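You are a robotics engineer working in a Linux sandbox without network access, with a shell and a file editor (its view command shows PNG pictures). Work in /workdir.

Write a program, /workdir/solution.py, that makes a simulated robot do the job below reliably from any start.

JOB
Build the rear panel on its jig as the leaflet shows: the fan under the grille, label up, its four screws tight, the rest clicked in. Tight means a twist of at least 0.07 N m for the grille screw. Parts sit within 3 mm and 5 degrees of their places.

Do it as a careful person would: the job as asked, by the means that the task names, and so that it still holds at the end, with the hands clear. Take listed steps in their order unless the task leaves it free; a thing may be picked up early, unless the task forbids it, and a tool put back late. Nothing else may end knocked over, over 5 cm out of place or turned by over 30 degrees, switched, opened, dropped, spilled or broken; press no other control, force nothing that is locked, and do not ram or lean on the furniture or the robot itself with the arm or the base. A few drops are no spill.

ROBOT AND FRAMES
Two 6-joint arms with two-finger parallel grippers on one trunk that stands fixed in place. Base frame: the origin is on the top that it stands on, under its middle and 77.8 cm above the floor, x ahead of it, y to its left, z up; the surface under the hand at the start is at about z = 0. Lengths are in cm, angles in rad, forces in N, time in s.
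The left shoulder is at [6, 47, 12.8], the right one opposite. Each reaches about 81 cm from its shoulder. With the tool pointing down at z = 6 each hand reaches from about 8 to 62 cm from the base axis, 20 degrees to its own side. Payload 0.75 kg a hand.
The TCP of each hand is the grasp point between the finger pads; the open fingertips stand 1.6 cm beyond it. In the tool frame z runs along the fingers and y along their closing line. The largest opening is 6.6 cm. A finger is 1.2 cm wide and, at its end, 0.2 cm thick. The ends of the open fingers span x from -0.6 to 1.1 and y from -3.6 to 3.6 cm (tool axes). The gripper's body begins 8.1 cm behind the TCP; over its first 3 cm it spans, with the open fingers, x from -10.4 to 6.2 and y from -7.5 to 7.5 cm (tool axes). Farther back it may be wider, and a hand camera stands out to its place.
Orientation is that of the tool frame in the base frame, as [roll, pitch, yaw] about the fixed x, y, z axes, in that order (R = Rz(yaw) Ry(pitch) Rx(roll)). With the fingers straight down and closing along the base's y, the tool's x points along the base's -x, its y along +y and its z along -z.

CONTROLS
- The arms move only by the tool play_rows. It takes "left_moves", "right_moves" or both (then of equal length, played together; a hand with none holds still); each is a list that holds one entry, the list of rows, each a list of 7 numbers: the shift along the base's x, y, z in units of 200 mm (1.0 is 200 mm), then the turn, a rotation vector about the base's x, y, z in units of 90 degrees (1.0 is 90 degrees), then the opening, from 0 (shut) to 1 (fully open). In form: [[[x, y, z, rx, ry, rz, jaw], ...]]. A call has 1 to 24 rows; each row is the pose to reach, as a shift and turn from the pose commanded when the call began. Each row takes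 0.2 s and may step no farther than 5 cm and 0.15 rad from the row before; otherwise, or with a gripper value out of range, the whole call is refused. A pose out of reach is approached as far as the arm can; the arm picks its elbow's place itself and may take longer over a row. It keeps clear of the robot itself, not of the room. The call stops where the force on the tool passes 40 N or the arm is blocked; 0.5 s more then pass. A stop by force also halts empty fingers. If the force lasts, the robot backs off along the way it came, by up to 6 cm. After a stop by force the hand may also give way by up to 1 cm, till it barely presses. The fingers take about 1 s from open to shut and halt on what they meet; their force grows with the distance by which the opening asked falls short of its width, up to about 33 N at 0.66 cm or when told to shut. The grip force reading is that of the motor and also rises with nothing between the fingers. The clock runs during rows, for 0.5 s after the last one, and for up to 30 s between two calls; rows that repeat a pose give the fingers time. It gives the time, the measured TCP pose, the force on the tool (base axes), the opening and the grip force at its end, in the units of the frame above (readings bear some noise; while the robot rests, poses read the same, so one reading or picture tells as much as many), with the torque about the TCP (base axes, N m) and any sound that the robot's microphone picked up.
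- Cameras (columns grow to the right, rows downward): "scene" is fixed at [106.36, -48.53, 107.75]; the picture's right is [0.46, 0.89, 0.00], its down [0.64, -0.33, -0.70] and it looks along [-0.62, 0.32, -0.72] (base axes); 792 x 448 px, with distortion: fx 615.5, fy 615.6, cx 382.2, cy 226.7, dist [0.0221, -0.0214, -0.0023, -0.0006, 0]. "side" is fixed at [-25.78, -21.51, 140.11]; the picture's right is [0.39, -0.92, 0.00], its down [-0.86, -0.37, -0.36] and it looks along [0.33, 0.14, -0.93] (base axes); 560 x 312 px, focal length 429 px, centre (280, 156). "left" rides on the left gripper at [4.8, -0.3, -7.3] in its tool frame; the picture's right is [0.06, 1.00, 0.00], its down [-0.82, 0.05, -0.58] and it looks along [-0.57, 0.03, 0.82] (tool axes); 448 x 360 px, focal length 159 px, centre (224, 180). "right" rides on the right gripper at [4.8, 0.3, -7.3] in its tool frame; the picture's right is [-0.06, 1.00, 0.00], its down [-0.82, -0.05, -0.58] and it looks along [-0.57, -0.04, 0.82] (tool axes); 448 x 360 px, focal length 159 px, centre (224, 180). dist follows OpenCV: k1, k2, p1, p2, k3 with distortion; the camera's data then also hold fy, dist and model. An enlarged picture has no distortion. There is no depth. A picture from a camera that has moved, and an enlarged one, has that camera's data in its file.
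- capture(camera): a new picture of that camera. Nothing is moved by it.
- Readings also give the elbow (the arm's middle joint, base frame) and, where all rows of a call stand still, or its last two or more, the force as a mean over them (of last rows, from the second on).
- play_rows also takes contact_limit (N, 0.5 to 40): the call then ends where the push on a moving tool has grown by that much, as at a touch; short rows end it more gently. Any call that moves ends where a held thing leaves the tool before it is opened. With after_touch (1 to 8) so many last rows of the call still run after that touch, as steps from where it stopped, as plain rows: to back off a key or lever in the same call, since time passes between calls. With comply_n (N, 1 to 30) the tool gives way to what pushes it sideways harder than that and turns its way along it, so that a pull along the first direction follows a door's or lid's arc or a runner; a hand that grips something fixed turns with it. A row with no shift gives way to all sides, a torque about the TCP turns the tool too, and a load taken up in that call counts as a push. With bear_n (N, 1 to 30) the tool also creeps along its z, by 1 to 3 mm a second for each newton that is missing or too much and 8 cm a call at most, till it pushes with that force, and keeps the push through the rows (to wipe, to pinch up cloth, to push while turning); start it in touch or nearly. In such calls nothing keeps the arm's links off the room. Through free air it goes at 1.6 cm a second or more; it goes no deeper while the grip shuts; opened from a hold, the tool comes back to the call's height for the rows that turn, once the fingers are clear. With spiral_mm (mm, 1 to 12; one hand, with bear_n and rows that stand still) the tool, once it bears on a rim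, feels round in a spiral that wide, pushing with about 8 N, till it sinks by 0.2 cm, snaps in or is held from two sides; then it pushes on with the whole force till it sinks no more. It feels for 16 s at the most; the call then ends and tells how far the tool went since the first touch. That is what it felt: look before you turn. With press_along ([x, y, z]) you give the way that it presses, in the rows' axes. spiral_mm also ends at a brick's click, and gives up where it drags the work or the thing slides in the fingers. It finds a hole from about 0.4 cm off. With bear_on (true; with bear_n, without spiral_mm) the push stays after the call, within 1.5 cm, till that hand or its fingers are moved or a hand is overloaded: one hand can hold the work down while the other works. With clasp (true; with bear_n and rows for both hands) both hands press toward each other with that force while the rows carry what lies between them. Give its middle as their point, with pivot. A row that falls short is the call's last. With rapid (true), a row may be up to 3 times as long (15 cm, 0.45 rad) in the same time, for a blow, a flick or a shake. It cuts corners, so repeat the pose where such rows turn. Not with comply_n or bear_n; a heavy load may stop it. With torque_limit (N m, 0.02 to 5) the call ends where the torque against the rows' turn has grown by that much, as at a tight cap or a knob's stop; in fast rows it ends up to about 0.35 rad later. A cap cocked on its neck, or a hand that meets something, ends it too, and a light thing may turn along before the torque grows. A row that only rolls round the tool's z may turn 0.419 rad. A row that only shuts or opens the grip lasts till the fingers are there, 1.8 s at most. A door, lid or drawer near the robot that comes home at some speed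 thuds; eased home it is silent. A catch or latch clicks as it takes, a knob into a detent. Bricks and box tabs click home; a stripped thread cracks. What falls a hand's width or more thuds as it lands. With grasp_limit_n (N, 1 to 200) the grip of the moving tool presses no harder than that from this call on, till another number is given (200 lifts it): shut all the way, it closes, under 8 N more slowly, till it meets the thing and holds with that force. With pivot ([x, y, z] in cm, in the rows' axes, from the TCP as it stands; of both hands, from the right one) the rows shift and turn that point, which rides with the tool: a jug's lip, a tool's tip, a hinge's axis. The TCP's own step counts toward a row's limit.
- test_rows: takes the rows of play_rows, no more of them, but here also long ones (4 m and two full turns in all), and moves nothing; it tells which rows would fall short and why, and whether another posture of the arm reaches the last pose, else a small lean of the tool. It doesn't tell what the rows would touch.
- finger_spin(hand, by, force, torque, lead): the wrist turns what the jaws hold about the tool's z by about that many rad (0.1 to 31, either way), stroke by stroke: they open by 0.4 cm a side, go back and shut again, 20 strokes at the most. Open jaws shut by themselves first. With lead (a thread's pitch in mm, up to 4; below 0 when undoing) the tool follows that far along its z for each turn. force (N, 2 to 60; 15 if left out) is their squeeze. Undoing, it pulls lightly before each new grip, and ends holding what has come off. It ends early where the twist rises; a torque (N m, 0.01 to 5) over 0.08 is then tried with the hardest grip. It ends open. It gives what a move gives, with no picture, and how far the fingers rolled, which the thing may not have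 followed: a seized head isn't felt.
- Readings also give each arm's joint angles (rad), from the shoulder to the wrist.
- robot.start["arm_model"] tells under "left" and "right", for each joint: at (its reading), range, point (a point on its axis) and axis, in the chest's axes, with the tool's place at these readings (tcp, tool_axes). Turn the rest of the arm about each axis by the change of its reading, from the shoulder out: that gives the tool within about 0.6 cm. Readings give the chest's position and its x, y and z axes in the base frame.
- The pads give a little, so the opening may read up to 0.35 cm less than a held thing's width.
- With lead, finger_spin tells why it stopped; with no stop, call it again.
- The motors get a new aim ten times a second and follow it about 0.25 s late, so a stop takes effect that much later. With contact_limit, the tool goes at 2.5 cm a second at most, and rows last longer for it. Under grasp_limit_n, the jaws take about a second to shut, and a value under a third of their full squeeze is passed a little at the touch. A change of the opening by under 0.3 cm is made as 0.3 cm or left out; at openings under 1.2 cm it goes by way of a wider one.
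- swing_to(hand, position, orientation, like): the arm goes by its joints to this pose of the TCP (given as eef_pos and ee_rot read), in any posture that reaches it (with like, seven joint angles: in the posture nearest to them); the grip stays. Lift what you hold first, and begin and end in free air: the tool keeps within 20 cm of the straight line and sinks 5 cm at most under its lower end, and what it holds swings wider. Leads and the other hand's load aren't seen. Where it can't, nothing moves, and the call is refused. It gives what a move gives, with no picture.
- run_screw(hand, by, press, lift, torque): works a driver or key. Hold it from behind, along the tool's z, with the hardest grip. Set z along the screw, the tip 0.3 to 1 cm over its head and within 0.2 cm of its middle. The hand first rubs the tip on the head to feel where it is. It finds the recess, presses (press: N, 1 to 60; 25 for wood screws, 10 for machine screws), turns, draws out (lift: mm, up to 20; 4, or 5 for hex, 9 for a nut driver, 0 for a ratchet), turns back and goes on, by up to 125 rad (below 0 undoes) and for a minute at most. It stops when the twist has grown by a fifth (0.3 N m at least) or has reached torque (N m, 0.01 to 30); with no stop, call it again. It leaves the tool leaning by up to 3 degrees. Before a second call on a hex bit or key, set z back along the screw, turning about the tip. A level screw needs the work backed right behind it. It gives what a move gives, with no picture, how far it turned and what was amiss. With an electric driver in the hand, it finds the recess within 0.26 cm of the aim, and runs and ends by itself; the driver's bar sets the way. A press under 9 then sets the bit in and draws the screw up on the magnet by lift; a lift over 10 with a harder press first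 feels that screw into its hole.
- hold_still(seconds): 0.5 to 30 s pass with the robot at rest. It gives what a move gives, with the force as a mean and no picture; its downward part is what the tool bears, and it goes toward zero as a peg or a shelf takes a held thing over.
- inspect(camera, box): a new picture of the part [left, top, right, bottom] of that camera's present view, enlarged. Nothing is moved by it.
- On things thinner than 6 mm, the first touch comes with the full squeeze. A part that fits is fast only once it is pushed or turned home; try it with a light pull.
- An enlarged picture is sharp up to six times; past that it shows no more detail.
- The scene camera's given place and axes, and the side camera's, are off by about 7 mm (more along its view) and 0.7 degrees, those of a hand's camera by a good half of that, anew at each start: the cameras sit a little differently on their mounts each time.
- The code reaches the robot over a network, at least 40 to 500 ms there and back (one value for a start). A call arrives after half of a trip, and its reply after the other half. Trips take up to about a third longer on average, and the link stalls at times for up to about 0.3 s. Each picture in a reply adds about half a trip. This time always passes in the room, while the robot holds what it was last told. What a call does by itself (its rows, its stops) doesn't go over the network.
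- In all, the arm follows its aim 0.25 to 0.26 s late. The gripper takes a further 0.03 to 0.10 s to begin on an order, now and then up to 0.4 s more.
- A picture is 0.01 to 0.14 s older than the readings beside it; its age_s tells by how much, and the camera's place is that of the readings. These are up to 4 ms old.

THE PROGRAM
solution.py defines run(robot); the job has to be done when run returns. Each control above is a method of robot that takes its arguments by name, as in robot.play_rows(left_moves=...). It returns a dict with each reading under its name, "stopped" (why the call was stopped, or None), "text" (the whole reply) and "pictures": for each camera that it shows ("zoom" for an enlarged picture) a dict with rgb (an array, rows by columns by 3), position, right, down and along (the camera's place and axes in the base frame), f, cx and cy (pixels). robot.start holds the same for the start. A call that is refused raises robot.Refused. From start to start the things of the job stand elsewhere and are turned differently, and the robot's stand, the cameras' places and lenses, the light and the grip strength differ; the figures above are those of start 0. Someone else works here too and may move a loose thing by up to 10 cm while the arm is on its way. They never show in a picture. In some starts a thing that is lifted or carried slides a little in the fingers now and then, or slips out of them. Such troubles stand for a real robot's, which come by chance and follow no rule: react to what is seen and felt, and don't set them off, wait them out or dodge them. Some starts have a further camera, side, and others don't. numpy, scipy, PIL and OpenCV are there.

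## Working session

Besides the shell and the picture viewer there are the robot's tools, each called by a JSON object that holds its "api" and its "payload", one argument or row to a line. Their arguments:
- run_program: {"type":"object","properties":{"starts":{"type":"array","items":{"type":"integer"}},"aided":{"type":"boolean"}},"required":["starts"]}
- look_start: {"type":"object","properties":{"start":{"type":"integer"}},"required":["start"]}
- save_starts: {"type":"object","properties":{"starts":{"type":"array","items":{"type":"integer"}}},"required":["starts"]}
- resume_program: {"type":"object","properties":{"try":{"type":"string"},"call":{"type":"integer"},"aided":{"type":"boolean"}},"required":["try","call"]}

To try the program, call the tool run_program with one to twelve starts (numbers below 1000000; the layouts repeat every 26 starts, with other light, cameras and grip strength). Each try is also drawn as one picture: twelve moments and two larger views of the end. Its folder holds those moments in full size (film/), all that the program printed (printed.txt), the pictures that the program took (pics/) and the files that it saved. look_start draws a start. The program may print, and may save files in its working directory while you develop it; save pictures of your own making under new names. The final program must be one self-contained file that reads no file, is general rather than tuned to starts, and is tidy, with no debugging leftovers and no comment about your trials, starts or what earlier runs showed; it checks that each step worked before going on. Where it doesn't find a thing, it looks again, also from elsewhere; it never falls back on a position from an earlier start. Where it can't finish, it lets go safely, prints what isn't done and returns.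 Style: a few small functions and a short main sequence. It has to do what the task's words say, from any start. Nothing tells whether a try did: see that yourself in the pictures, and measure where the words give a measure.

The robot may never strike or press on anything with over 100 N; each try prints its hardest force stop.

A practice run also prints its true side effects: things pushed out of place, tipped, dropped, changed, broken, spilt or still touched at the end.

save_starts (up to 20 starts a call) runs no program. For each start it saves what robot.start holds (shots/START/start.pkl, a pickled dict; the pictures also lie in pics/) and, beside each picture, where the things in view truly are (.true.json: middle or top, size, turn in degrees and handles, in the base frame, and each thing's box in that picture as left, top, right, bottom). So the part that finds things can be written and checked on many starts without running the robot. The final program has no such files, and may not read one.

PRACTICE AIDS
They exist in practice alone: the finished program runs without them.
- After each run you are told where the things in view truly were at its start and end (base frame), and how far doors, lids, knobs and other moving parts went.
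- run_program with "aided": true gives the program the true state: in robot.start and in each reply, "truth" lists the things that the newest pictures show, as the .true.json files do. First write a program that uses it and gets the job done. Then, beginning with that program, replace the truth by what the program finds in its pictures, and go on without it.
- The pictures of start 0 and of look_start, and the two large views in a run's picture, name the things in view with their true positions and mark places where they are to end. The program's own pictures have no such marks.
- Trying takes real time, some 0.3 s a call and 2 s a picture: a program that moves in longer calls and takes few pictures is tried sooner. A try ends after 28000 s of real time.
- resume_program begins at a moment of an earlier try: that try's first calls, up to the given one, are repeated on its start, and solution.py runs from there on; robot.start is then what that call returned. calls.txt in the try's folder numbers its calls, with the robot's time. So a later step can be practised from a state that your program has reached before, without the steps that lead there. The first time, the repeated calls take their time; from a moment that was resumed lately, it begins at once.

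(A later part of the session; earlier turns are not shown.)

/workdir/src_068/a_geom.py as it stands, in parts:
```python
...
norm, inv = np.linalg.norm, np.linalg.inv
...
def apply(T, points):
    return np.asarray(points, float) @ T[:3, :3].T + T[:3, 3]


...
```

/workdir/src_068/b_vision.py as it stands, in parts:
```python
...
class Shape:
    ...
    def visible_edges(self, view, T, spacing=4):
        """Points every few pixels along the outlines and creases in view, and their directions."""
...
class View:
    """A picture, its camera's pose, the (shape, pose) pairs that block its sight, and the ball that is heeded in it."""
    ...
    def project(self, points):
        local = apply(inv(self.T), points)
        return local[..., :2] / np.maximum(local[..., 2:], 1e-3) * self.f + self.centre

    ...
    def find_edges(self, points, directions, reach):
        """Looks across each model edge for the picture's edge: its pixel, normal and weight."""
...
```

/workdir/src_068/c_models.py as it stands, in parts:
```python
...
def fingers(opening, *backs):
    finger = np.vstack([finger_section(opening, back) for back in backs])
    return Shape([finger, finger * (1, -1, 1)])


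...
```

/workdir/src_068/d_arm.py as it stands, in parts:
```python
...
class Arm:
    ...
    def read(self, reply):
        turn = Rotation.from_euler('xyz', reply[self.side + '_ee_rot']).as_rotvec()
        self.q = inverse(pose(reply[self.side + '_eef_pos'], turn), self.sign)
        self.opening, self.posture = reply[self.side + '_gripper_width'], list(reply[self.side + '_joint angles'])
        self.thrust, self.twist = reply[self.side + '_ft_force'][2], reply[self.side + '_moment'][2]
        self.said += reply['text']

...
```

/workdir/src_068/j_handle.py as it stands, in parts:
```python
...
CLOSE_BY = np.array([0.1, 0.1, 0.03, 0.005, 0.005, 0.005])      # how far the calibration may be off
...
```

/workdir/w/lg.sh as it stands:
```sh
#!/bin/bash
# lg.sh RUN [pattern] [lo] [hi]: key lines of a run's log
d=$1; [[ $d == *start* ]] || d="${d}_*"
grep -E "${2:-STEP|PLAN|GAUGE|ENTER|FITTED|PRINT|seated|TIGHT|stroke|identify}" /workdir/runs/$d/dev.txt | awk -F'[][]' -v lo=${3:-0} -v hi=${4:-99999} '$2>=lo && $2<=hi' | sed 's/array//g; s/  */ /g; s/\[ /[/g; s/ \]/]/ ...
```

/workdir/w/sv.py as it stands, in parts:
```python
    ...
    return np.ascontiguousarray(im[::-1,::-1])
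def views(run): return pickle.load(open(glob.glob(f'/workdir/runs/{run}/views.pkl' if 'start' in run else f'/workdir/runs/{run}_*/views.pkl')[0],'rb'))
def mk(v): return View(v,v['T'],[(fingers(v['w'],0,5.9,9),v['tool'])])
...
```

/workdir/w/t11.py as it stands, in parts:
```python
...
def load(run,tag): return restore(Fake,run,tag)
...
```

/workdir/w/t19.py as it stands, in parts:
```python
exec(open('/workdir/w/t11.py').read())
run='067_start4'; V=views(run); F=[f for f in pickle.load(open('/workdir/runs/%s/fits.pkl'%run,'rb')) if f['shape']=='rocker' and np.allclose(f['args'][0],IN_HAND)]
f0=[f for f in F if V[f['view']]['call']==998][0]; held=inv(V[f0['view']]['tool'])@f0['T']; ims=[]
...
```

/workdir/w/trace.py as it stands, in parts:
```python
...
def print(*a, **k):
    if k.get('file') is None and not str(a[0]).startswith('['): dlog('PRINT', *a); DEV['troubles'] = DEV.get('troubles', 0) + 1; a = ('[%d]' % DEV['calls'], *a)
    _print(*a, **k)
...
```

```bash
cd /workdir && cat src/h_find.py src/e_calib.py
```

```text
# ---------------------------------------------------------------- finding the parts

ON_BENCH = (0.2, 0.2, 0.08, 0.01, 0.01, 0.07)        # how far a guess at a lying part may be off
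CELL = 0.25
SURVEY = [(x, y) for y in (52, 32, 12, -8, -28, -44) for x in (4, 22, 40, 56)[::1 if y in (52, 12, -28) else -1]
          if np.hypot(x - 6, abs(y) - 47) > 12 and (x < 50 or y > 20)]


def cells(*ranges):
    return np.stack(np.meshgrid(*(np.arange(low, high, CELL) for low, high in ranges), 0, indexing='ij'), -1)[:, :, 0]


BENCH = cells((-4, 74), (-56, 66))


def ground(things, points):
    """The height of what a part at these points lies on: the bench or the jig's plate."""
    jig = next(thing for thing in things if thing.shape is JIG)
    return 1.0 * (abs(apply(inv(jig.T), points)[..., :2]) < (18.1, 6.3)).all(-1)


def open_pixels(view, things, margin):
    """Where neither the fingers nor known things are in the picture."""
    covers = [(shape.solids, T) for shape, T in view.blockers[:1]] + [(thing.cover, thing.T) for thing in things]
    return 1 - cv2.dilate(np.max([view.silhouette(*cover) for cover in covers], 0), np.ones((margin, margin)))


def chart(views, things):
    """For each cell of the bench: how surely something unknown lies there, and whether it was seen."""
    points = BENCH + (0.4 + ground(things, BENCH))[..., None] * Z
    found, seen = np.zeros((2,) + BENCH.shape[:2])
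    for view in views:
        u, v = np.moveaxis(view.project(points).astype(np.float32), -1, 0)
        free, far = open_pixels(view, things, 5), norm(points - view.T[:3, 3], axis=2)
        weight = (far < 2 * view.T[2, 3]) / far ** 4
        found += weight * cv2.remap(free & view.foreign(), u, v, cv2.INTER_NEAREST)
        seen += weight * cv2.remap(free, u, v, cv2.INTER_NEAREST)
    return found / (seen + 1e-8), seen > 0


def footprint(views, things, length, width, turn=16):
    """The pose of the rectangle, lying roughly along y, whose outline shows best on the bench."""
    found, seen = chart(views, things)
    filled, matches = (np.where(found > 0.85, 1, -1) * seen).astype(np.float32), []
    for yaw in range(-90 - turn, turn - 89, 2):
        outside = (abs(apply(spin(Z, -yaw), cells(*[(-24, 24.1)] * 2))[..., :2]) - (length / 2, width / 2)).max(-1)
        outline = -np.sign(outside) * (abs(outside) < 0.8)
        match = cv2.filter2D(filled, -1, outline / abs(outline).sum(), borderType=cv2.BORDER_CONSTANT)
        matches.append((match.max(), pose(BENCH.reshape(-1, 3)[match.argmax()]) @ spin(Z, yaw)))
    match, T = max(matches, key=lambda pair: pair[0])
    return T if match > 0.25 else None


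def blobs(views, things):
    """The middle and size of each unknown thing on the bench, the plainest first."""
    found = cv2.GaussianBlur(chart(views, things)[0], (0, 0), 1)
    count, labels = cv2.connectedComponents((found > 0.3).astype(np.uint8))
    seen = [(BENCH[labels == i], found[labels == i].max()) for i in range(1, count)]
    seen.sort(key=lambda blob: (-np.digitize(blob[1], (0.45, 0.62)), heading(blob[0].mean(0)) * -1))
    sizes = [norm(np.ptp(points, axis=0)) for points, _ in seen]
    return [(points.mean(0), size) for (points, _), size in zip(seen, sizes) if 0.3 < size < 22][:30]


def patches(view, free):
    """The filled outlines of the unknown things that lie wholly in the picture."""
    mask = cv2.morphologyEx(free & view.foreign(), cv2.MORPH_CLOSE, np.ones((5, 5)))
    mask = cv2.morphologyEx(mask, cv2.MORPH_OPEN, np.ones((3, 3)))
    for outline in cv2.findContours(mask, cv2.RETR_EXTERNAL, cv2.CHAIN_APPROX_SIMPLE)[0]:
        if cv2.contourArea(outline) > 900 and outline.min() > 0 and (outline < np.array(mask.shape[::-1]) - 1).all():
            yield cv2.drawContours(np.zeros_like(mask), [outline], -1, 1, -1) & free


def centre(mask):
    moments = cv2.moments(mask, True)
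    return np.array([moments['m10'], moments['m01']]) / max(moments['m00'], 1)


def outline_of(view, kind, T):
    """A part's silhouette. The rim of a lying screw mirrors the bench, so that is left out."""
    slim = 0.82 if kind is SCREWS and T[2, 2] > -0.9 else 1
    return view.silhouette([solid * (slim, slim, 1) for solid in kind.shape.solids], T)


def overlap(view, patch, free, kind, T):
    """How well the part's silhouette covers the patch, once it is shifted on its level onto it."""
    height = apply(T, kind.shape.middle)[2]
    for _ in range(3):
        drawn = outline_of(view, kind, T) & free
        shift = np.diff(view.on_level([centre(drawn), centre(patch)], height), axis=0)[0]
        T = pose(shift * drawn.any()) @ T
    return cv2.countNonZero(drawn & patch) / max(cv2.countNonZero(drawn | patch), 1), T


def refine(view, patch, free, kind, T):
    """A better pose, and how sure it is: for a screw by its outline, for the others by their edges too."""
    if kind is SCREWS:
        tries = [overlap(view, patch, free, kind, nudge(T, np.r_[[0] * 5, turn])) for turn in np.linspace(-0.1, 0.1, 7)]
        return *max(tries, key=lambda pair: pair[0]), kind
    fit = seek(view, kind.shape, T, ON_BENCH)
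    return (overlap(view, patch, free, kind, fit.T)[0] + fit.share) / 2, fit.T, kind


def identify(view, patch, free, kinds, things):
    """How sure, at what pose and of which kind the part is that explains a patch best."""
    height = ground(things, view.on_level(centre(patch), 1.4))
    spot, guesses, tried = pose((*view.on_level(centre(patch), height + 0.8)[:2], height)), [], []
    for kind in kinds:
        for rest in kind.rests:
            drawn = outline_of(view, kind, spot @ rest)
            if max(0.4 * patch.sum(), 0.6 * drawn.sum()) < (drawn & free).sum() < 2.5 * patch.sum():
                guesses += [(*overlap(view, patch, free, kind, spot @ spin(Z, yaw) @ rest), kind) for yaw in range(0, 360, 10)]
    guesses.sort(key=lambda guess: -guess[0])
    for cover, T, kind in guesses:
        alike = [norm(between(T @ twin, other)[3:]) < 0.6 for k, other in tried if k is kind for twin in kind.twins]
        if cover > max(guesses[0][0] - 0.15, 0.5) and len(tried) < 10 and not any(alike):
            tried.append((kind, T))
    return max([(0, None, None)] + [refine(view, patch, free, kind, T) for kind, T in tried], key=lambda result: result[0])


def facing(view, kind, T):
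    """Of the turns that leave a part's outline as it is, the one that its print shows."""
    if kind.print is None:
        return T
    points, tone, step = kind.print
    return max((T @ spin(Z, turn) for turn in range(0, 360, step)),
               key=lambda turned: tone * view.colours(view.project(apply(turned, points))[None]).mean())


def look_at(arms, point, distance, slant, size=None):
    """A view of a point from about that slant, by the arm that is handier; None if neither gets there."""
    ways = np.array(list(product(range(0, 360, 30), (0, 15, 30, 45))))
    poses = [sight(point, *way, distance) for way in ways]
    costs = abs(ways[:, 1] - slant) / 10 + CHANCE.uniform(0, slant / 15, len(ways))
    for arm in sorted(arms, key=lambda arm: arm.sign * point[1] + 8 * arm.parked):
        view = view_from(arm, poses, None if size is None else point, size, costs)
        if view:
            return view
    return None


def tour(arms, spots, distance, slant):
    return list(filter(None, (look_at(arms, np.r_[spot[:2], 0], distance, slant) for spot in spots)))


def missing(things, kinds=KINDS):
    return [kind for kind in kinds if len(parts(things, kind)) < len(kind.seats)]


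def find_panel(arms, things, guess, slant):
    view = guess is not None and look_at(arms, guess[:3, 3], 28, slant)
    if view:
        view.blockers += [(thing.shape, thing.T) for thing in things if thing.cover]
        fits = [seek(view, PANEL, guess @ spin(Z, flip), (0.5, 0.5, 0.05, 0.005, 0.005, 0.03)) for flip in (0, 180)]
        best = max(fits, key=lambda fit: fit.share)
        if best.share > 0.55:
            things.append(Part(PANELS, best.T))


def examine(arms, things, point, size, slant):
    """Takes a close look at a spot, and notes the parts that it knows there."""
    view = look_at(arms, point + (0.5 + ground(things, point)) * Z, max(size + 8, 18), slant, size + 3.5)
    free = view and open_pixels(view, things, 9)
    for patch in patches(view, free) if view else []:
        sure, T, kind = identify(view, patch, free, [kind for kind in KINDS if kind is not PANELS], things)
        if sure > (0.65 if kind is SCREWS else 0.73) and kind in missing(things):
            if not (at_home(things, PANELS) and ground(things, T[:3, 3])):
                things.append(Part(kind, facing(view, kind, T)))


def find_parts(arms, things, views, slant, kinds=KINDS):
    if missing(things, [PANELS]):
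        find_panel(arms, things, footprint(views, things, 33, 10, 44), slant)
    for point, size in blobs(views, things):
        known = any(thing.shape.distance(apply(inv(thing.T), point + 0.5 * Z)) < 0.3 for thing in things if isinstance(thing, Part))
        if missing(things, kinds) and not known:
            examine(arms, things, point, size, slant)


def search(arms, things, near, kinds=KINDS):
    """Looks for the missing parts: near a point, then farther round it, then from elsewhere."""
    for reach, distance, slant in ((0, 28, 0), (24, 24, 15), (100, 30, 0), (100, 22, 30)):
        if missing(things, kinds):
            spots = [near] + [spot for spot in SURVEY if norm(spot - near[:2]) < reach]
            find_parts(arms, things, tour(arms, spots, distance, slant), slant, kinds)


def survey(arms, things, jig, unknown):
    """Finds the leaflet, the drivers' stand, the screw rest and all the parts."""
    views = tour(arms, SURVEY, 32, 0)
    charted = [*things, Thing(JIG, jig.T)]
    for shape, length, width, zone in ((LEAFLET, 42.5, 19, unknown[0]), (PANEL, 33, 10, None),
                                       (DRIVER_STAND, 20, 8, unknown[1]), (SCREW_REST, 11, 3, None)):
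        T = footprint(views, charted, length, width)
        if T is not None:
            charted.append(Thing(shape, T))
            things[:] = [thing for thing in things if thing is not zone] + charted[-1:] * (shape is not PANEL)
    find_parts(arms, things, views, 0)
    search(arms, things, jig.T[:3, 3])
    things.remove(unknown[2])


# ---------------------------------------------------------------- calibration on the jig

ERROR_SPREAD = np.r_[[0.04] * 6, 0.008, 0.008, [0.3] * 3, [0.008] * 3]
LOOSE = np.array([3, 3, 3, 0.1, 0.1, 0.1])


def level(T, z):
    """T laid flat at height z."""
    return pose((*T[:2, 3], z)) @ spin(Z, heading(T[:3, 0]))


def all_pixels(view):
    return np.moveaxis(np.indices(view.rgb.shape[:2])[::-1], 0, -1)


def largest_patch(mask):
    _, labels, stats, _ = cv2.connectedComponentsWithStats(mask.astype(np.uint8))
    return labels == 1 + np.argmax(np.r_[stats[1:, cv2.CC_STAT_AREA], 0])


def rectangle_poses(points):
    """Both poses that lay the x axis along a cloud of points on the bench."""
    middle, (length, width), angle = cv2.minAreaRect(points[:, :2].astype(np.float32))
    return [pose((*middle, 0)) @ spin(Z, angle + 90 * (length < width) + flip) for flip in (0, 180)]


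def jig_guesses(view):
    red, green, blue = np.moveaxis(view.smooth, -1, 0)
    ground = view.on_level(all_pixels(view), 1)
    mask = (blue - red > 0.42 * blue) & (blue > green + 8) & (abs(ground[..., :2] - (24, 0)) < (18, 36)).all(-1)
    plate = largest_patch(cv2.erode(mask.astype(np.uint8), np.ones((3, 3))))
    poses = rectangle_poses(ground[plate]) if plate.sum() > 500 else []
    return [T @ pose(shift * X) for T in poses for shift in (-2.5, 0, 2.5)]


def note(arm, view, fit, blur, of_jig):
    """One sighting of the jig or the fingers, with the matrix that weighs its misfit."""
    spread = inv(fit.weight + 1e-6 * np.eye(6)) + np.diag(blur * np.repeat([1, 0.05], 3)) ** 2
    return arm, arm.q, view.T, fit.T, np.linalg.cholesky(inv(spread)).T, of_jig


def solve_errors(arms, jig, notes):
    """The arms' errors and the jig's pose that explain all sightings best."""
    flat = level(jig.T, 0)

    def misfit(x):
        errors, T = dict(zip(arms, x[3:].reshape(2, -1))), nudge(flat, np.r_[x[:2], 0, 0, 0, x[2]])
        rows = [weigh @ between(seen, camera @ inv(arm.camera(q, errors[arm])) @ (T if of_jig else arm.tool(q, errors[arm])))
                for arm, q, camera, seen, weigh, of_jig in notes]
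        return np.r_[np.concatenate(rows), x[3:] / np.tile(ERROR_SPREAD, 2)]

    x = least_squares(misfit, np.r_[0, 0, 0, arms[0].errors, arms[1].errors], loss='soft_l1', f_scale=2, x_scale='jac').x
    jig.T, arms[0].errors, arms[1].errors = nudge(flat, np.r_[x[:2], 0, 0, 0, x[2]]), x[3:17], x[17:]


def sight_jig(view, jig):
    """The jig in this view: near where it is expected, else wherever it is blue."""
    best = None
    for guess in ([] if jig.T is None else [jig.T]) + jig_guesses(view):
        fit = Fit(view, JIG, guess, LOOSE, (14, 10, 7, 5, 4, 3, 2))
        best = fit if fit.share > (best.share if best else 0.66) else best
        if best and guess is jig.T:
            break
    return best


def varied_views(arm, jig, count):
    """Free poses that look at the jig, as unlike each other as may be, in a short round."""
    poses = np.array([sight(jig.T[:3, 3] + (0, along, 1), bearing, slant, distance) for along, bearing, slant, distance
                      in product((-9, -3, 3, 9), range(0, 360, 15), (5, 25, 45), (18, 24))])
    poses = poses[arm.gaps(arm.joints(poses), OPEN, 0.5) > 2]
    q, chosen, tour = arm.joints(poses) * (3, 3, 2, 2, 2, 1), [0], [arm.q * (3, 3, 2, 2, 2, 1)]
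    while len(chosen) < min(count, len(q)):
        chosen.append(norm(q[:, None] - q[chosen], axis=2).min(1).argmax())
    while chosen and len(q):
        nearest = chosen.pop(norm(q[chosen] - tour[-1], axis=1).argmin())
        tour.append(q[nearest])
        yield poses[nearest]


def calibrate(arms, things):
    """Finds the jig, and from views of it where hands and cameras truly are."""
    jig, notes = Thing(JIG, None, JIG_FITTINGS), []

    def take(arm, poses):
        view = view_from(arm, poses)
        fit = view and sight_jig(view, jig)
        if fit:
            notes.append(note(arm, view, fit, 0.02, True))
            jig.T = fit.T if jig.T is None else jig.T
            solve_errors(arms, jig, notes)
        return bool(fit)

    for arm in arms:
        starts = [sight((x, -y * arm.sign, 1), 0, 15, 31) for x, y in ((23, 10), (20, 4), (27, 14), (17, 14))]
        if not any(take(arm, [T]) for T in starts) or sum(take(arm, [T]) for T in varied_views(arm, jig, 10)) < 5:
            raise Trouble('the %s camera does not find the jig' % arm.side)
        notes += finger_notes(arm)
        solve_errors(arms, jig, notes)
        park(arm)
    things.append(jig)
    return jig


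def finger_notes(arm):
    notes = []
    for opening in (2.5, OPEN):
        arm.grip(opening)
        view = arm.look(apply(arm.tool(), TIP - Z), opening + 1.5)
        view.blockers = [(fingers(arm.opening, 3.3, 5.9), arm.tool())]
        fit = Fit(view, fingers(arm.opening, 0, 3.5), arm.tool(), [0.2] * 3 + [0.01] * 3, (12, 8, 5, 3, 2))
        if fit.share > 0.4:
            notes.append(note(arm, view, fit, 0.03, False))
    return notes
```

```bash
cd /workdir && W=170 w/lg.sh 068_start21 "STEP|PLAN|GAUGE|ENTER|FITTED|SEATED|PRINT|identify" 290 660; echo; W=170 w/lg.sh 068_start22 "STEP|PLAN|GAUGE|ENTER|FITTED|SEATED|PRINT|identify|fit rocker" 1040 1135
```

```text
[293] GAUGE screw change [-0.13 0.1 0.04 4.79 5.89 4.31] vs nominal [-0.04 -0.04 -0.09 3.95 -6.58 -4.1] w 1.29 depth 9.12
[303] PLAN screw right from [46.2 -16.1 0.6] to [28.3 3.1 3.2] z 1.00 final True lean 45 30 w 0.85 1.8 s
[321] PRINT fit screw 2: the screw is not where it was
[329] identify 0.80 ('screw', ([46.43, -16.89, 0.38]), ([0.06, 0.96, 0.26])) area 2353
[329] PLAN screw right from [46.4 -16.9 0.4] to [46.3 -16.6 0.2] z 0.26 final False lean 3 3 w 0.85 6.6 s
[343] GAUGE screw change [-0.06 0.05 0. 0.25 0.07 -1.66] vs nominal [-0.04 -0.04 -0.3 -0.02 0.29 1.79] w 0.78 depth 9.18
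[350] PLAN screw right from [45.9 -16. 0.3] to [28.3 3.1 3.2] z 1.00 final True lean 45 30 w 0.85 1.7 s
[361] GAUGE screw change [0.02 -0.04 0.03 -0.77 -0.85 1.44] vs nominal [-0.06 -0.03 0.09 1.44 1.32 -0.51] w 0.78 depth 9.39
[364] GAUGE screw change [0.01 -0. -0. -0.02 -0.2 0.02] vs nominal [-0.06 -0.04 0.09 1.47 1.13 -0.56] w 0.78 depth 9.40
[368] GAUGE screw change [-0. 0.01 0. 0.31 -0.03 0.01] vs nominal [-0.06 -0.03 0.09 1.21 1.05 -0.41] w 0.78 depth 9.39
[383] GAUGE screw change [-0.04 -0. 0.02 -0.05 0.67 -0.15] vs nominal [-0.04 -0.03 0.06 1.23 1.71 -0.24] w 0.78 depth 9.36
[383] ENTER stand_in False [0.05 0.08 0.4 -0.38 -0.04 0.17] [-4.0, -9.8, 11.5] False
[385] GAUGE screw change [0.01 0. -0. 0.08 -0.14 -0.14] vs nominal [-0.05 -0.02 0.06 1.25 1.56 -0.09] w 0.78 depth 9.37
[387] GAUGE screw change [0.01 0. -0. 0.02 -0.03 -0.17] vs nominal [-0.05 -0.02 0.07 1.33 1.52 0.06] w 0.78 depth 9.38
[397] GAUGE screw change [-0.01 -0. 0.01 0.04 0.18 -0.13] vs nominal [-0.04 -0.02 0.06 1.33 1.7 0.2] w 0.78 depth 9.37
[397] ENTER stand_in False [-0.02 0.02 0.37 -0.37 -0.11 -0.12] [-3.8, -2.5, 12.4] False
[399] GAUGE screw change [0.01 0. -0. 0.01 -0.07 -0.06] vs nominal [-0.05 -0.02 0.07 1.36 1.63 0.25] w 0.78 depth 9.37
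[400] GAUGE screw change [0. 0. -0. -0.01 -0.01 -0.07] vs nominal [-0.05 -0.02 0.07 1.41 1.62 0.31] w 0.78 depth 9.37
[414] GAUGE screw change [-0. 0. -0. 0.15 0.29 -0.01] vs nominal [-0.05 -0.02 0.07 1.25 1.88 0.41] w 0.78 depth 9.38
[414] ENTER stand_in False [0.05 0.02 0.35 -0.4 0.18 -0.23] [-1.2, -2.6, 9.4] False
[416] GAUGE screw change [0.01 0. -0. -0.02 -0.09 0.03] vs nominal [-0.05 -0.02 0.08 1.27 1.8 0.37] w 0.78 depth 9.38
[417] GAUGE screw change [-0. -0. 0. -0.01 -0.01 0.05] vs nominal [-0.05 -0.02 0.08 1.26 1.79 0.32] w 0.78 depth 9.38
[432] GAUGE screw change [-0.01 -0. 0.01 0.05 0.1 -0.] vs nominal [-0.05 -0.02 0.07 1.2 1.88 0.35] w 0.78 depth 9.37
[432] ENTER stand_in False [-0.05 0.1 0.38 -0.08 0.47 0.18] [-4.9, -12.3, 10.9] False
[434] GAUGE screw change [0.01 -0. -0. -0.08 -0.06 -0.03] vs nominal [-0.05 -0.02 0.07 1.29 1.83 0.33] w 0.78 depth 9.38
[438] GAUGE screw change [-0. 0. 0. 0.09 0. 0.11] vs nominal [-0.05 -0.02 0.07 1.16 1.82 0.29] w 0.78 depth 9.38
[449] GAUGE screw change [-0.01 0. 0.01 0.09 0.18 -0.09] vs nominal [-0.04 -0.02 0.06 1.11 1.98 0.43] w 0.78 depth 9.37
[449] ENTER stand_in False [-0. -0.01 0.39 -0.48 0.42 -0.21] [-3.6, -11.3, 9.3] False
[450] PRINT fit screw 2: the screw does not go in
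[450] STEP clear the jig
[457] PLAN screw left from [38.1 -0. 0.4] to [37.7 0.6 0.2] z 0.26 final False lean 9 9 w 0.85 4.7 s
[474] GAUGE screw change [-0.03 0.07 0.15 3.6 2.35 -0.02] vs nominal [0.01 -0.01 -0.28 0.61 4.3 0.23] w 0.78 depth 9.15
[483] STEP fit screw 2
[483] PLAN screw right from [25.4 -39.1 0.4] to [46. -7.3 0.2] z 0.26 final False lean 4 17 w 1.4 6.0 s
[497] GAUGE screw change [-0.12 -0.06 0.02 -6.5 -3.21 -12.] vs nominal [-0.23 -0.05 -0.14 -6.99 4.48 11.6] w 1.29 depth 9.18
[509] PLAN screw right from [45.9 -8. 0.4] to [28.3 3.1 3.2] z 1.00 final True lean 39 36 w 0.85 2.0 s
[522] GAUGE screw change [-0.07 0.07 -0.01 2.52 0.56 -0.09] vs nominal [0.03 0. 0.21 0.07 2.52 0.34] w 0.73 depth 9.41
[525] GAUGE screw change [0.04 0. -0.01 0.04 -0.55 0.02] vs nominal [0. -0. 0.24 0.1 1.97 0.29] w 0.76 depth 9.45
[529] GAUGE screw change [0.03 0.01 -0.01 0.17 -0.29 0.01] vs nominal [-0.02 -0. 0.27 0. 1.65 0.35] w 0.76 depth 9.48
[539] GAUGE screw change [0.01 0. -0. 0.14 -0.16 0.12] vs nominal [-0.02 0. 0.28 -0.15 1.47 0.33] w 0.76 depth 9.49
[539] ENTER stand_in False [-0.03 0. 0.36 -0.12 0.05 -0.02] [-3.1, -11.5, 9.0] False
[541] GAUGE screw change [0.08 0.03 0.01 1.4 -4.26 0.27] vs nominal [-0.1 0.02 0.33 -0.8 -2.97 0.57] w 0.76 depth 9.52
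[546] GAUGE screw change [-0.02 -0.01 0.01 -0.1 -0.03 -0.03] vs nominal [-0.09 0.02 0.31 -0.7 -2.98 0.54] w 0.76 depth 9.50
[552] GAUGE screw change [-0. 0.01 -0. 0.47 -0.01 0.07] vs nominal [-0.09 0.03 0.31 -1.12 -3.07 0.74] w 0.73 depth 9.49
[552] ENTER stand_in True [-0.07 0.03 0.01 -0.06 0.03 0.06] [-0.4, -2.1, 1.0] False
[555] SEATED screw [-0.03 -0.02 -0.01 -0.07 0.38 0.02] ([28.3, 3.5, 3.8], -143.0, 0)
[555] FITTED screw [28.31 3.09 3.85] ([28.3, 3.5, 3.8], -143.0, 0)
[555] STEP fit screw 3
[555] PLAN screw right from [38. -0. 0.5] to [28.4 8.1 3.2] z 1.00 final True lean 45 30 w 0.85 1.9 s
[570] GAUGE screw change [0.12 0.15 -0. 3.28 1.04 -1.43] vs nominal [-0.09 0.03 0.16 -1.2 3.24 1.01] w 0.76 depth 9.49
[573] GAUGE screw change [0.05 0.02 -0.02 0.18 -1.12 0.13] vs nominal [-0.13 0.02 0.2 -0.93 2.18 0.7] w 0.76 depth 9.53
[577] GAUGE screw change [0. 0. 0. 0.21 -0.25 -0.42] vs nominal [-0.13 0.02 0.2 -0.76 1.87 1.09] w 0.76 depth 9.53
[589] GAUGE screw change [-0. 0. 0. 0.35 -0.24 -0.1] vs nominal [-0.13 0.03 0.2 -0.86 1.49 1.28] w 0.76 depth 9.52
[589] ENTER stand_in True [-0.04 -0. 0.06 -0.31 0.09 0.32] [-1.5, -4.1, 1.8] False
[592] SEATED screw [-0.03 -0.05 0. 0.14 0.29 -0.04] ([28.3, 8.5, 3.8], -133.0, 0)
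[592] FITTED screw [28.36 8.09 3.85] ([28.3, 8.5, 3.8], -133.0, 0)
[592] STEP fit screw 4
[592] PLAN screw right from [23.6 -42. 0.4] to [46.3 -16.6 0.2] z 0.26 final False lean 2 2 w 1.4 4.3 s
[592] PRINT fit screw 4: no clear way for the right arm
[592] PLAN screw right from [23.6 -42. 0.4] to [10.6 -20.3 0.2] z 0.26 final False lean 0 0 w 1.4 3.3 s
[592] PRINT fit screw 4: no clear way for the right arm
[592] PLAN screw right from [23.6 -42. 0.4] to [46.3 -16.6 0.2] z 0.26 final False lean 2 2 w 1.4 2.0 s
[592] PRINT fit screw 4: no clear way for the right arm
[592] PLAN screw right from [23.6 -42. 0.4] to [38. -8.7 0.2] z 0.26 final False lean nan 0 w 1.4 3.2 s
[604] GAUGE screw change [0. -0.18 -0.02 -5.91 -0.82 -4.1] vs nominal [-0.24 0.04 -0.08 -3.02 -5.47 3.95] w 1.29 depth 9.23
[604] PRINT fit screw 4: no clear way for the right arm
[613] PLAN screw right from [10.1 -20. 0.4] to [10.6 -20.3 0.2] z 0.26 final False lean 3 3 w 0.85 3.9 s
[626] GAUGE screw change [-0.04 0.14 0.08 0.37 2.65 -0.27] vs nominal [0.03 -0.01 -0.2 -0.36 2.53 0.27] w 0.78 depth 8.76
[635] PLAN screw right from [10.2 -19.9 0.5] to [23.3 3.1 3.2] z 1.00 final True lean 39 36 w 0.85 1.9 s
[647] GAUGE screw change [0.08 0.07 0.07 0.34 -0.2 0.36] vs nominal [0.06 -0.02 0.12 0.98 0.43 0.12] w 0.78 depth 9.30
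[651] GAUGE screw change [0. 0. 0.01 0.09 -0.08 0.02] vs nominal [0.05 -0.02 0.12 0.91 0.34 0.15] w 0.78 depth 9.30
[653] GAUGE screw change [-0.01 -0. 0. -0.12 0.06 -0.12] vs nominal [0.06 -0.02 0.11 1.07 0.42 0.19] w 0.78 depth 9.29
[660] GAUGE screw change [0. 0.02 -0. 1.18 -0.42 0.11] vs nominal [0.05 0. 0.11 0.13 -0.2 0.74] w 0.78 depth 9.29
[660] ENTER stand_in True [-0.07 -0.03 -0. 0.28 -0.35 0.08] [-0.2, -4.6, 1.0] False

[1059] SEATED screw [-0.04 0.01 0.13 -0.65 -0.28 0.01] ([23.3, 3.5, 3.4], -161.0, 0)
[1059] STEP fit rocker 1
[1059] PLAN rocker left from [12.1 2.4 0.8] to [39.1 16.5 0.6] z 0.14 final False lean 2 2 w 2.19 0.7 s
[1062] fit rocker share 0.61 moved [-0.07 -0.03 0.04 0.06 -0.06 0.05] at [12.58 3.26 0.72]
[1068] fit rocker share 0.55 moved [0.07 0.02 0.13 -0.2 -0.84 0.18] at [12.73 3.27 3.88]
[1068] GAUGE rocker change [0.07 0.02 0.13 -0.17 -0.87 0.19] vs nominal [0.04 -0. -0.04 -0.66 0.16 -0.] w 2.08 depth 9.45
[1075] fit rocker share 0.51 moved [-0.02 0.05 -0.17 0.09 0.18 0.09] at [39.13 16.66 0.45]
[1075] PRINT fit rocker 1: the rocker is not where it was
[1081] fit rocker share 0.74 moved [-0.02 0.01 -0.1 0.11 0.22 -0.24] at [39.14 16.64 0.52]
[1081] fit rocker share 0.27 moved [-0.04 0.05 -0. -0.16 0.09 -1.38] at [39.48 15.41 0.61]
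[1081] fit rocker share 0.26 moved [-0.04 0.03 0.06 0.15 0.26 1.37] at [40.67 15.59 0.67]
[1081] fit rocker share 0.57 moved [-0.03 -0.03 -0.08 0.17 0.18 -0.09] at [39.15 16.64 0.54]
[1081] fit rocker share 0.22 moved [-0.06 0.08 -0. -0.08 0.06 -0.67] at [39.49 15.41 0.61]
[1081] fit rocker share 0.18 moved [-0.17 0.04 -0.01 0.27 -0.21 0.21] at [40.47 16.91 0.6]
[1081] fit rocker share 0.32 moved [-0.33 0.31 -0.07 0.01 -0. 9.43] at [40.41 15.9 0.55]
[1081] fit rocker share 0.24 moved [-0.27 0.12 -0.03 0.35 -0.03 -5.83] at [40.04 17.18 0.58]
[1081] identify 0.85 ('rocker', ([40.06, 16.11, 0.66]), ([0.86, -0.5 , 0.13])) area 11811
[1081] PLAN rocker left from [40.1 16.1 0.7] to [40. 8. 0.] z 1.00 final False lean 22 60 w 2.19 1.0 s
[1083] fit rocker share 0.72 moved [0.02 -0.02 -0.07 -0.04 0.13 0.13] at [39.16 16.62 0.44]
[1097] fit rocker share 0.82 moved [-0.03 0.03 -0.05 2.06 0.64 0.14] at [39.14 16.65 3.31]
[1097] GAUGE rocker change [-0.03 0.03 -0.05 2.16 0.46 0.07] vs nominal [0.14 0.01 -0.05 -1.37 2.1 -0.65] w 2.08 depth 9.57
[1104] fit rocker share 0.38 moved [0.05 -0.03 -0.12 0.08 -0.2 3.54] at [40.11 7.97 0.03]
[1104] PRINT fit rocker 1: the rocker is not where it was
[1110] fit rocker share 0.80 moved [0. -0. 0.07 0.03 0.23 -1.78] at [40.1 8.01 0.07]
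[1110] fit rocker share 0.80 moved [0. -0. 0.04 0.02 0.13 -1.55] at [40.1 8.02 0.04]
[1110] identify 0.88 ('rocker', ([40.1 , 8.02, 1.12]), ([0., -0., 1.])) area 10275
[1110] PLAN rocker left from [40.1 8. 1.1] to [27.7 12.4 2.4] z 1.00 final True lean 0 0 w 1.1 0.2 s
[1113] fit rocker share 0.71 moved [-0.04 -0.03 -0.13 0.09 -0.1 -0.13] at [40.06 7.98 -0.09]
[1126] fit rocker share 0.63 moved [0.03 -0.02 -0.04 -0.12 -0.62 0.14] at [40.02 8.06 2.38]
[1126] GAUGE rocker change [0.03 -0.03 -0.06 -0.23 -0.4 0.07] vs nominal [-0.09 -0. 0.09 -0.18 -0.71 -0.09] w 0.98 depth 10.51
[1128] fit rocker share 0.44 moved [-0.02 0.01 0.01 0.18 0.21 -0.19] at [27.82 12.45 5.82]
[1128] GAUGE rocker change [-0.01 0.01 -0. 0.22 -0.02 -0.13] vs nominal [-0.08 -0.01 0.09 -0.21 -0.49 0.03] w 0.98 depth 10.51
[1130] fit rocker share 0.45 moved [-0.01 0. 0.01 0.03 0.35 -0.01] at [27.77 12.42 4.58]
[1130] GAUGE rocker change [-0. 0. -0. 0.06 0.11 0.05] vs nominal [-0.08 -0.01 0.09 -0.1 -0.43 -0.01] w 0.98 depth 10.52
[1135] ENTER click_in True [0.03 -0.04 -0.03 -0.32 -0.22 -0.1] [-1.0, 0.9, -1.5] True
```

```bash
cd /workdir && cat w/t11.py && cat > w/t20.py <<'E'
"""share statistics by kind and use"""
import sys, glob, re, numpy as np, collections
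S = collections.defaultdict(list)
for run in sys.argv[1:]:
  for f in sorted(glob.glob('/workdir/runs/%s_start*/dev.txt' % run)):
    L = [l for l in open(f) if re.match(r'\[\d+\] (fit |GAUGE|SEATED|identify|STEP|PLAN|ENTER|PRINT)', l)]
    started = False
    for a, b in zip(L, L[1:]):
        started |= 'STEP' in a
        m = re.match(r'\[(\d+)\] fit (\w+) share ([\d.]+)', a)
        if not m or not started: continue
        same = b.startswith('[%s]' % m[1])
        use = 'gauge' if same and 'GAUGE' in b else 'seat' if same and 'SEATED' in b else 'other' if same and ('identify' in b or ' fit ' in b) else 'locate/sight'
        S[m[2], use].append((float(m[3]), f.split('/')[3][-7:].strip('sta_r') + ':' + m[1]))
for k in sorted(S):
    if k[1] == 'other': continue
    v = sorted(S[k]); x = [a for a, _ in v]
    print(k, len(x), 'median %.2f p10 %.2f' % (np.median(x), np.percentile(x, 10)), v[:5])
E
python w/t20.py 068
```

```text
exec(open('/workdir/w/sv.py').read())
class Fake:
    start={'left_joint angles':[0]*7,'right_joint angles':[0]*7}
def load(run,tag): return restore(Fake,run,tag)
def reply(run,call): return [r for r in pickle.load(open('/workdir/runs/%s/replies.pkl'%run,'rb')) if r['call']<=call][-1]
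def setq(arm,r): arm.read(dict(r,text=''))
('fan', 'gauge') 36 median 0.83 p10 0.79 [(0.76, '18:176'), (0.77, '18:172'), (0.79, '13:204'), (0.79, '18:174'), (0.79, '19:215')]
('fan', 'locate/sight') 12 median 0.89 p10 0.86 [(0.81, '18:165'), (0.86, '13:197'), (0.86, '19:205'), (0.87, '22:196'), (0.88, '12:199')]
('fan', 'seat') 12 median 0.90 p10 0.87 [(0.86, '13:221'), (0.87, '18:190'), (0.9, '17:207'), (0.9, '19:226'), (0.9, '21:206')]
('grommet', 'gauge') 74 median 0.51 p10 0.44 [(0.39, '16:949'), (0.4, '17:1038'), (0.41, '16:993'), (0.41, '18:1167'), (0.42, '16:953')]
('grommet', 'locate/sight') 26 median 0.84 p10 0.74 [(0.73, '22:1203'), (0.74, '22:1238'), (0.74, '23:991'), (0.75, '17:1030'), (0.76, '23:977')]
('grommet', 'seat') 22 median 0.80 p10 0.75 [(0.73, '23:1044'), (0.74, '16:1014'), (0.75, '13:1075'), (0.75, '22:1236'), (0.76, '16:979')]
('inlet', 'gauge') 33 median 0.73 p10 0.62 [(0.55, '18:1071'), (0.57, '18:1073'), (0.59, '23:900'), (0.62, '17:945'), (0.63, '23:897')]
('inlet', 'locate/sight') 11 median 0.76 p10 0.74 [(0.72, '18:1055'), (0.74, '13:972'), (0.74, '14:1014'), (0.74, '22:1141'), (0.75, '23:884')]
('inlet', 'seat') 11 median 0.90 p10 0.77 [(0.75, '13:994'), (0.77, '17:957'), (0.77, '23:908'), (0.83, '16:895'), (0.88, '20:878')]
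('jig', 'locate/sight') 29 median 0.42 p10 0.25 [(0.18, '15:210'), (0.2, '14:207'), (0.23, '22:230'), (0.26, '17:223'), (0.28, '23:207')]
('panel', 'gauge') 51 median 0.75 p10 0.71 [(0.59, '19:284'), (0.6, '19:282'), (0.6, '19:288'), (0.69, '18:213'), (0.71, '18:215')]
('panel', 'locate/sight') 214 median 0.89 p10 0.67 [(0.0, '23:961'), (0.12, '19:590'), (0.12, '19:675'), (0.17, '19:555'), (0.19, '19:602')]
('panel', 'seat') 31 median 0.77 p10 0.63 [(0.39, '19:266'), (0.43, '19:264'), (0.62, '19:296'), (0.63, '19:367'), (0.64, '19:328')]
('port_blank', 'gauge') 37 median 0.73 p10 0.63 [(0.57, '22:1179'), (0.61, '20:895'), (0.62, '14:1049'), (0.62, '22:1172'), (0.64, '23:921')]
('port_blank', 'locate/sight') 11 median 0.94 p10 0.84 [(0.82, '18:1085'), (0.84, '16:897'), (0.92, '13:996'), (0.92, '20:880'), (0.93, '14:1036')]
('port_blank', 'seat') 11 median 0.89 p10 0.78 [(0.56, '16:933'), (0.78, '20:907'), (0.83, '18:1111'), (0.87, '14:1069'), (0.87, '22:1199')]
('rocker', 'gauge') 49 median 0.54 p10 0.44 [(0.41, '13:947'), (0.42, '18:1039'), (0.42, '18:1042'), (0.43, '13:949'), (0.43, '17:922')]
('rocker', 'locate/sight') 43 median 0.75 p10 0.69 [(0.61, '22:1062'), (0.65, '17:904'), (0.66, '17:888'), (0.69, '18:1012'), (0.69, '18:1026')]
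('rocker', 'seat') 11 median 0.81 p10 0.73 [(0.68, '17:934'), (0.73, '18:1053'), (0.77, '13:970'), (0.78, '16:872'), (0.8, '21:1155')]
('screw', 'gauge') 345 median 0.90 p10 0.74 [(0.46, '15:166'), (0.47, '18:276'), (0.48, '19:171'), (0.51, '16:274'), (0.51, '17:240')]
('screw', 'locate/sight') 130 median 0.63 p10 0.51 [(0.34, '13:182'), (0.34, '16:170'), (0.42, '14:334'), (0.43, '13:361'), (0.44, '22:244')]
('screw', 'seat') 137 median 0.81 p10 0.66 [(0.61, '16:395'), (0.63, '15:620'), (0.63, '16:264'), (0.63, '16:599'), (0.63, '18:437')]
('slot_blank', 'gauge') 180 median 0.79 p10 0.67 [(0.49, '16:1098'), (0.55, '16:1050'), (0.58, '16:1115'), (0.58, '16:1157'), (0.58, '16:1211')]
('slot_blank', 'locate/sight') 110 median 0.89 p10 0.78 [(0.66, '16:1032'), (0.66, '16:1081'), (0.7, '18:1338'), (0.74, '23:1072'), (0.75, '16:1142')]
('slot_blank', 'seat') 44 median 0.91 p10 0.82 [(0.77, '16:1177'), (0.79, '23:1293'), (0.8, '16:1057'), (0.82, '17:1302'), (0.82, '18:1357')]
```

```bash
cd /workdir && cat w/sv.py | head -20 && cat > w/t21.py <<'E'
exec(open('/workdir/w/t11.py').read())
import glob, collections
S = collections.defaultdict(list)
for d in sorted(glob.glob('/workdir/runs/068_start*') + glob.glob('/workdir/runs/067_start*')):
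    V = pickle.load(open(d + '/views.pkl', 'rb')); F = pickle.load(open(d + '/fits.pkl', 'rb'))
    for f in F:
        if f['shape'] not in ('panel', 'port_blank', 'slot_blank'): continue
        v = V[f['view']]; sh = globals()[f['shape'].upper()]
        if f['shape'] == 'panel' and v['call'] > 330 and not d.endswith('068_start19'): continue
        if f['shape'] == 'panel' and np.allclose(f['args'][0][3:5], CLOSE_BY[3:5] * .2): continue
        view = View(v, v['T'], [(globals()[n.upper()], T) for n, T in f['blockers'] if n != 'x'] + [(fingers(v['w'], 0, 5.9, 9), v['tool'])])
        P, D = sh.visible_edges(view, f['T'])
        if not len(P): continue
        px, ac, found = view.find_edges(apply(f['T'], P), D @ f['T'][:3, :3].T, 3)
        hit = found * (abs(((px - view.project(apply(f['T'], P))) * ac).sum(1)) < 1.5)
        w = 1 - (D[:, 0] / norm(D, axis=1)) ** 2
        S[f['shape'], round(float(f['args'][0][0]), 2)].append((round(np.average(hit, weights=w + .01), 2), round(hit.mean(), 2), round(w.sum()), d[-11:].replace('_start', '/') + ':%d' % v['call']))
for k in sorted(S):
    v = sorted(S[k]); print(k, len(v), 'median', np.median([a[0] for a in v])); print('   ', ' '.join('%.2f/%.2f/%d/%s' % a for a in v[:30 if k[0] == 'panel' else 6]))
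E
python w/t21.py
```

```text
import os,json,glob,sys;os.chdir('/tmp')
exec(open('/workdir/solution.py').read())
seek=_seek;np.set_printoptions(precision=2,suppress=True,linewidth=200)
def show(im,f='/workdir/w/m.png'): Image.fromarray(im).save(f)
def tile(ims,cols):
    H=max(i.shape[0] for i in ims);W=max(i.shape[1] for i in ims);o=np.zeros((H*((len(ims)+cols-1)//cols),W*cols,3),np.uint8)
    for k,i in enumerate(ims):o[k//cols*H:k//cols*H+i.shape[0],k%cols*W:k%cols*W+i.shape[1]]=i
    return o
def overlay(v,items,k=1,px=3,gamma=.75,crop=None):
    im=cv2.resize((255*(v.rgb/255.)**gamma).astype(np.uint8),None,fx=k,fy=k,interpolation=cv2.INTER_CUBIC);U=[]
    for (sh,T),col in zip(items,[(255,0,0),(255,255,0),(0,0,255),(255,0,255)]*9):
        P,_=sh.visible_edges(v,T,px);uv=((v.project(apply(T,P))+0.5)*k).astype(int);im[uv[:,1],uv[:,0]]=col;U.append(uv)
    if crop and len(U[0]):
        c=np.clip((U[0].min(0)+U[0].max(0))//2-crop//2,0,np.array(im.shape[1::-1])-crop);im=im[c[1]:c[1]+crop,c[0]:c[0]+crop]
    return np.ascontiguousarray(im[::-1,::-1])
def views(run): return pickle.load(open(glob.glob(f'/workdir/runs/{run}/views.pkl' if 'start' in run else f'/workdir/runs/{run}_*/views.pkl')[0],'rb'))
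def mk(v): return View(v,v['T'],[(fingers(v['w'],0,5.9,9),v['tool'])])
def plot(series,title='',W=260,H=200,ylim=None):
    im=np.full((H,W,3),255,np.uint8);xs=np.concatenate([s[0] for s in series]);ys=np.concatenate([s[1] for s in series])
    x0,x1=xs.min(),xs.max();y0,y1=ylim or (ys.min(),ys.max());X=lambda x:int(5+(x-x0)/(x1-x0+1e-9)*(W-10));Y=lambda y:int(H-5-(y-y0)/(y1-y0+1e-9)*(H-20))
[0] ('panel', 0.06) 51 median 0.9
[0]     0.14/0.60/95/068/19:296 0.21/0.70/66/068/19:402 0.22/0.44/35/068/19:264 0.24/0.65/59/068/19:328 0.28/0.66/37/068/19:425 0.29/0.63/78/068/19:367 0.32/0.72/28/068/19:294 0.33/0.68/30/068/19:298 0.34/0.71/75/068/19:398 0.35/0.37/133/068/19:266 0.43/0.76/67/068/19:332 0.46/0.68/31/068/19:365 0.51/0.69/74/068/19:268 0.51/0.78/43/068/19:324 0.55/0.78/25/068/19:363 0.56/0.76/42/068/19:394 0.73/0.78/27/068/21:238 0.79/0.80/47/067/11:319 0.84/0.67/41/067/10:239 0.88/0.71/24/068/16:232 0.88/0.84/47//067/9:213 0.88/0.91/31/068/20:215 0.89/0.67/41//067/0:267 0.89/0.77/22//067/6:247 0.90/0.70/40/067/11:321 0.90/0.76/26//067/2:286 0.91/0.82/39//067/3:238 0.92/0.76/28/068/18:221 0.92/0.83/53/068/15:215 0.94/0.80/61//067/4:314
[0] ('panel', 0.1) 56 median 0.87
[0]     0.14/0.35/14/068/19:555 0.16/0.29/17/068/19:578 0.22/0.31/36/068/19:462 0.28/0.30/22/068/19:602 0.28/0.33/15/068/19:568 0.28/0.47/22/068/19:675 0.30/0.33/21/068/19:590 0.31/0.40/25/068/19:651 0.33/0.41/23/068/19:662 0.38/0.65/23/068/19:686 0.39/0.72/25/068/19:700 0.72/0.65/16/068/15:308 0.77/0.37/17/068/16:297 0.79/0.73/46//067/6:283 0.81/0.50/22/068/18:326 0.81/0.78/32//067/1:327 0.82/0.68/15/068/15:296 0.83/0.44/31/068/14:318 0.83/0.59/19/068/20:269 0.84/0.74/36/068/15:236 0.84/0.85/54//067/1:255 0.85/0.63/49/068/23:295 0.85/0.84/55/068/23:239 0.86/0.80/44//067/2:324 0.87/0.53/20/068/23:267 0.87/0.63/53/068/23:310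 0.87/0.80/47//067/0:312 0.87/0.87/46//067/8:305 0.87/0.92/76/068/22:295 0.88/0.68/15/068/15:283
[0] ('panel', 0.15) 94 median 0.845
[0]     0.14/0.73/22/068/19:342 0.19/0.57/19/068/19:282 0.21/0.60/17/068/19:288 0.28/0.70/31/068/19:251 0.31/0.59/19/068/19:284 0.31/0.70/30/068/19:344 0.35/0.70/27/068/19:240 0.35/0.74/23/068/19:382 0.36/0.70/23/068/19:384 0.37/0.74/25/068/19:413 0.38/0.71/27/068/19:351 0.39/0.72/29/068/19:314 0.43/0.74/28/068/19:311 0.43/0.77/25/068/19:386 0.44/0.78/22/068/19:416 0.45/0.77/24/068/19:411 0.45/0.79/34/068/19:238 0.47/0.73/25/068/19:309 0.66/0.76/20//067/2:279 0.67/0.69/19//067/6:199 0.67/0.72/20/068/12:240 0.69/0.69/20//067/6:214 0.69/0.70/20//067/6:238 0.70/0.68/20//067/6:205 0.70/0.69/19//067/6:212 0.70/0.70/20//067/6:231 0.72/0.69/18//067/6:222 0.73/0.69/47//067/5:206 0.75/0.70/20//067/6:224 0.76/0.66/16/068/18:215
[0] ('panel', 0.2) 31 median 0.92
[0]     0.06/0.12/45/068/18:192 0.23/0.58/28/068/19:273 0.38/0.79/30/068/19:335 0.49/0.72/39/068/19:229 0.53/0.70/41/068/19:404 0.55/0.77/38/068/19:301 0.57/0.74/36/068/19:370 0.78/0.79/54/067/11:300 0.80/0.85/35/068/20:187 0.88/0.77/33/068/18:199 0.90/0.83/49//067/1:214 0.90/0.84/38//067/2:263 0.91/0.84/59/068/22:218 0.91/0.86/45/068/21:210 0.92/0.79/28//067/6:188 0.92/0.80/38//067/8:261 0.92/0.81/28/068/16:210 0.92/0.82/39/068/12:220 0.92/0.85/48//067/9:195 0.93/0.82/65//067/5:189 0.94/0.81/33/068/13:225 0.94/0.84/62/068/14:196 0.94/0.87/60/068/15:200 0.94/0.89/54/067/10:219 0.95/0.86/42/068/17:211 0.95/0.87/46//067/7:189 0.96/0.83/54//067/0:244 0.96/0.83/66//067/4:290 0.96/0.85/57/068/23:196 0.97/0.78/68//067/4:274
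[0] ('panel', 0.5) 52 median 0.735
[0]     0.34/0.60/121//067/7:113 0.36/0.56/124//067/4:118 0.39/0.60/113/068/23:115 0.39/0.66/106/067/11:117 0.40/0.59/113/068/17:120 0.40/0.62/119/068/16:116 0.41/0.67/109//067/8:114 0.41/0.72/117//067/5:120 0.42/0.63/114//067/2:116 0.42/0.65/112/068/13:121 0.42/0.67/103/068/18:122 0.42/0.72/119//067/6:119 0.42/0.73/112/068/21:117 0.42/0.73/118//067/9:121 0.43/0.71/115/068/19:123 0.43/0.76/109/067/10:123 0.44/0.69/118//067/0:113 0.44/0.70/114/068/22:118 0.44/0.72/119/068/14:119 0.45/0.67/122/068/12:114 0.45/0.73/116//067/1:121 0.46/0.66/130//067/4:288 0.47/0.71/124/068/18:196 0.47/0.74/115/068/15:117 0.49/0.77/92//067/3:113 0.51/0.75/95/068/20:116 0.96/0.82/91/068/16:116 0.96/0.92/91//067/5:120 0.97/0.88/88//067/2:116 0.97/0.90/79/068/17:120
[0] ('port_blank', 0.06) 19 median 0.88
[0]     0.62/0.61/11//067/8:1111 0.63/0.55/10/068/16:933 0.74/0.58/11//067/0:1022 0.80/0.88/25//067/1:1416 0.84/0.88/36//067/5:960 0.84/0.96/16/068/12:1039
[0] ('port_blank', 0.15) 61 median 0.68
[0]     0.44/0.57/25//067/5:939 0.46/0.57/23/068/22:1179 0.51/0.82/25//067/1:1391 0.52/0.64/25//067/4:1220 0.52/0.67/24/068/13:1017 0.52/0.72/25//067/8:1085
[0] ('port_blank', 0.2) 20 median 0.925
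[0]     0.00/0.00/56/067/10:1118 0.87/0.83/41/068/16:897 0.87/0.87/46//067/0:992 0.87/0.88/54//067/2:874 0.88/0.87/53//067/8:1078 0.88/0.90/30//067/4:1208
[0] ('slot_blank', 0.06) 76 median 0.69
[0]     0.29/0.79/27//067/2:1225 0.33/0.79/26//067/7:1101 0.38/0.84/35/068/23:1293 0.49/0.71/14/068/18:1255 0.50/0.64/18//067/2:1048 0.51/0.74/17//067/2:1106
[0] ('slot_blank', 0.15) 308 median 0.76
[0]     0.39/0.54/55/068/16:1050 0.41/0.71/30/068/14:1147 0.42/0.61/60//067/2:1146 0.42/0.62/47//067/2:1032 0.43/0.58/50/068/16:1115 0.43/0.62/57//067/2:1218
[0] ('slot_blank', 0.2) 186 median 0.87
[0]     0.57/0.74/56//067/8:1363 0.61/0.72/56//067/8:1282 0.64/0.75/57//067/8:1193 0.66/0.70/63//067/8:1206 0.69/0.79/43//067/5:1493 0.69/0.89/54//067/5:1386
```

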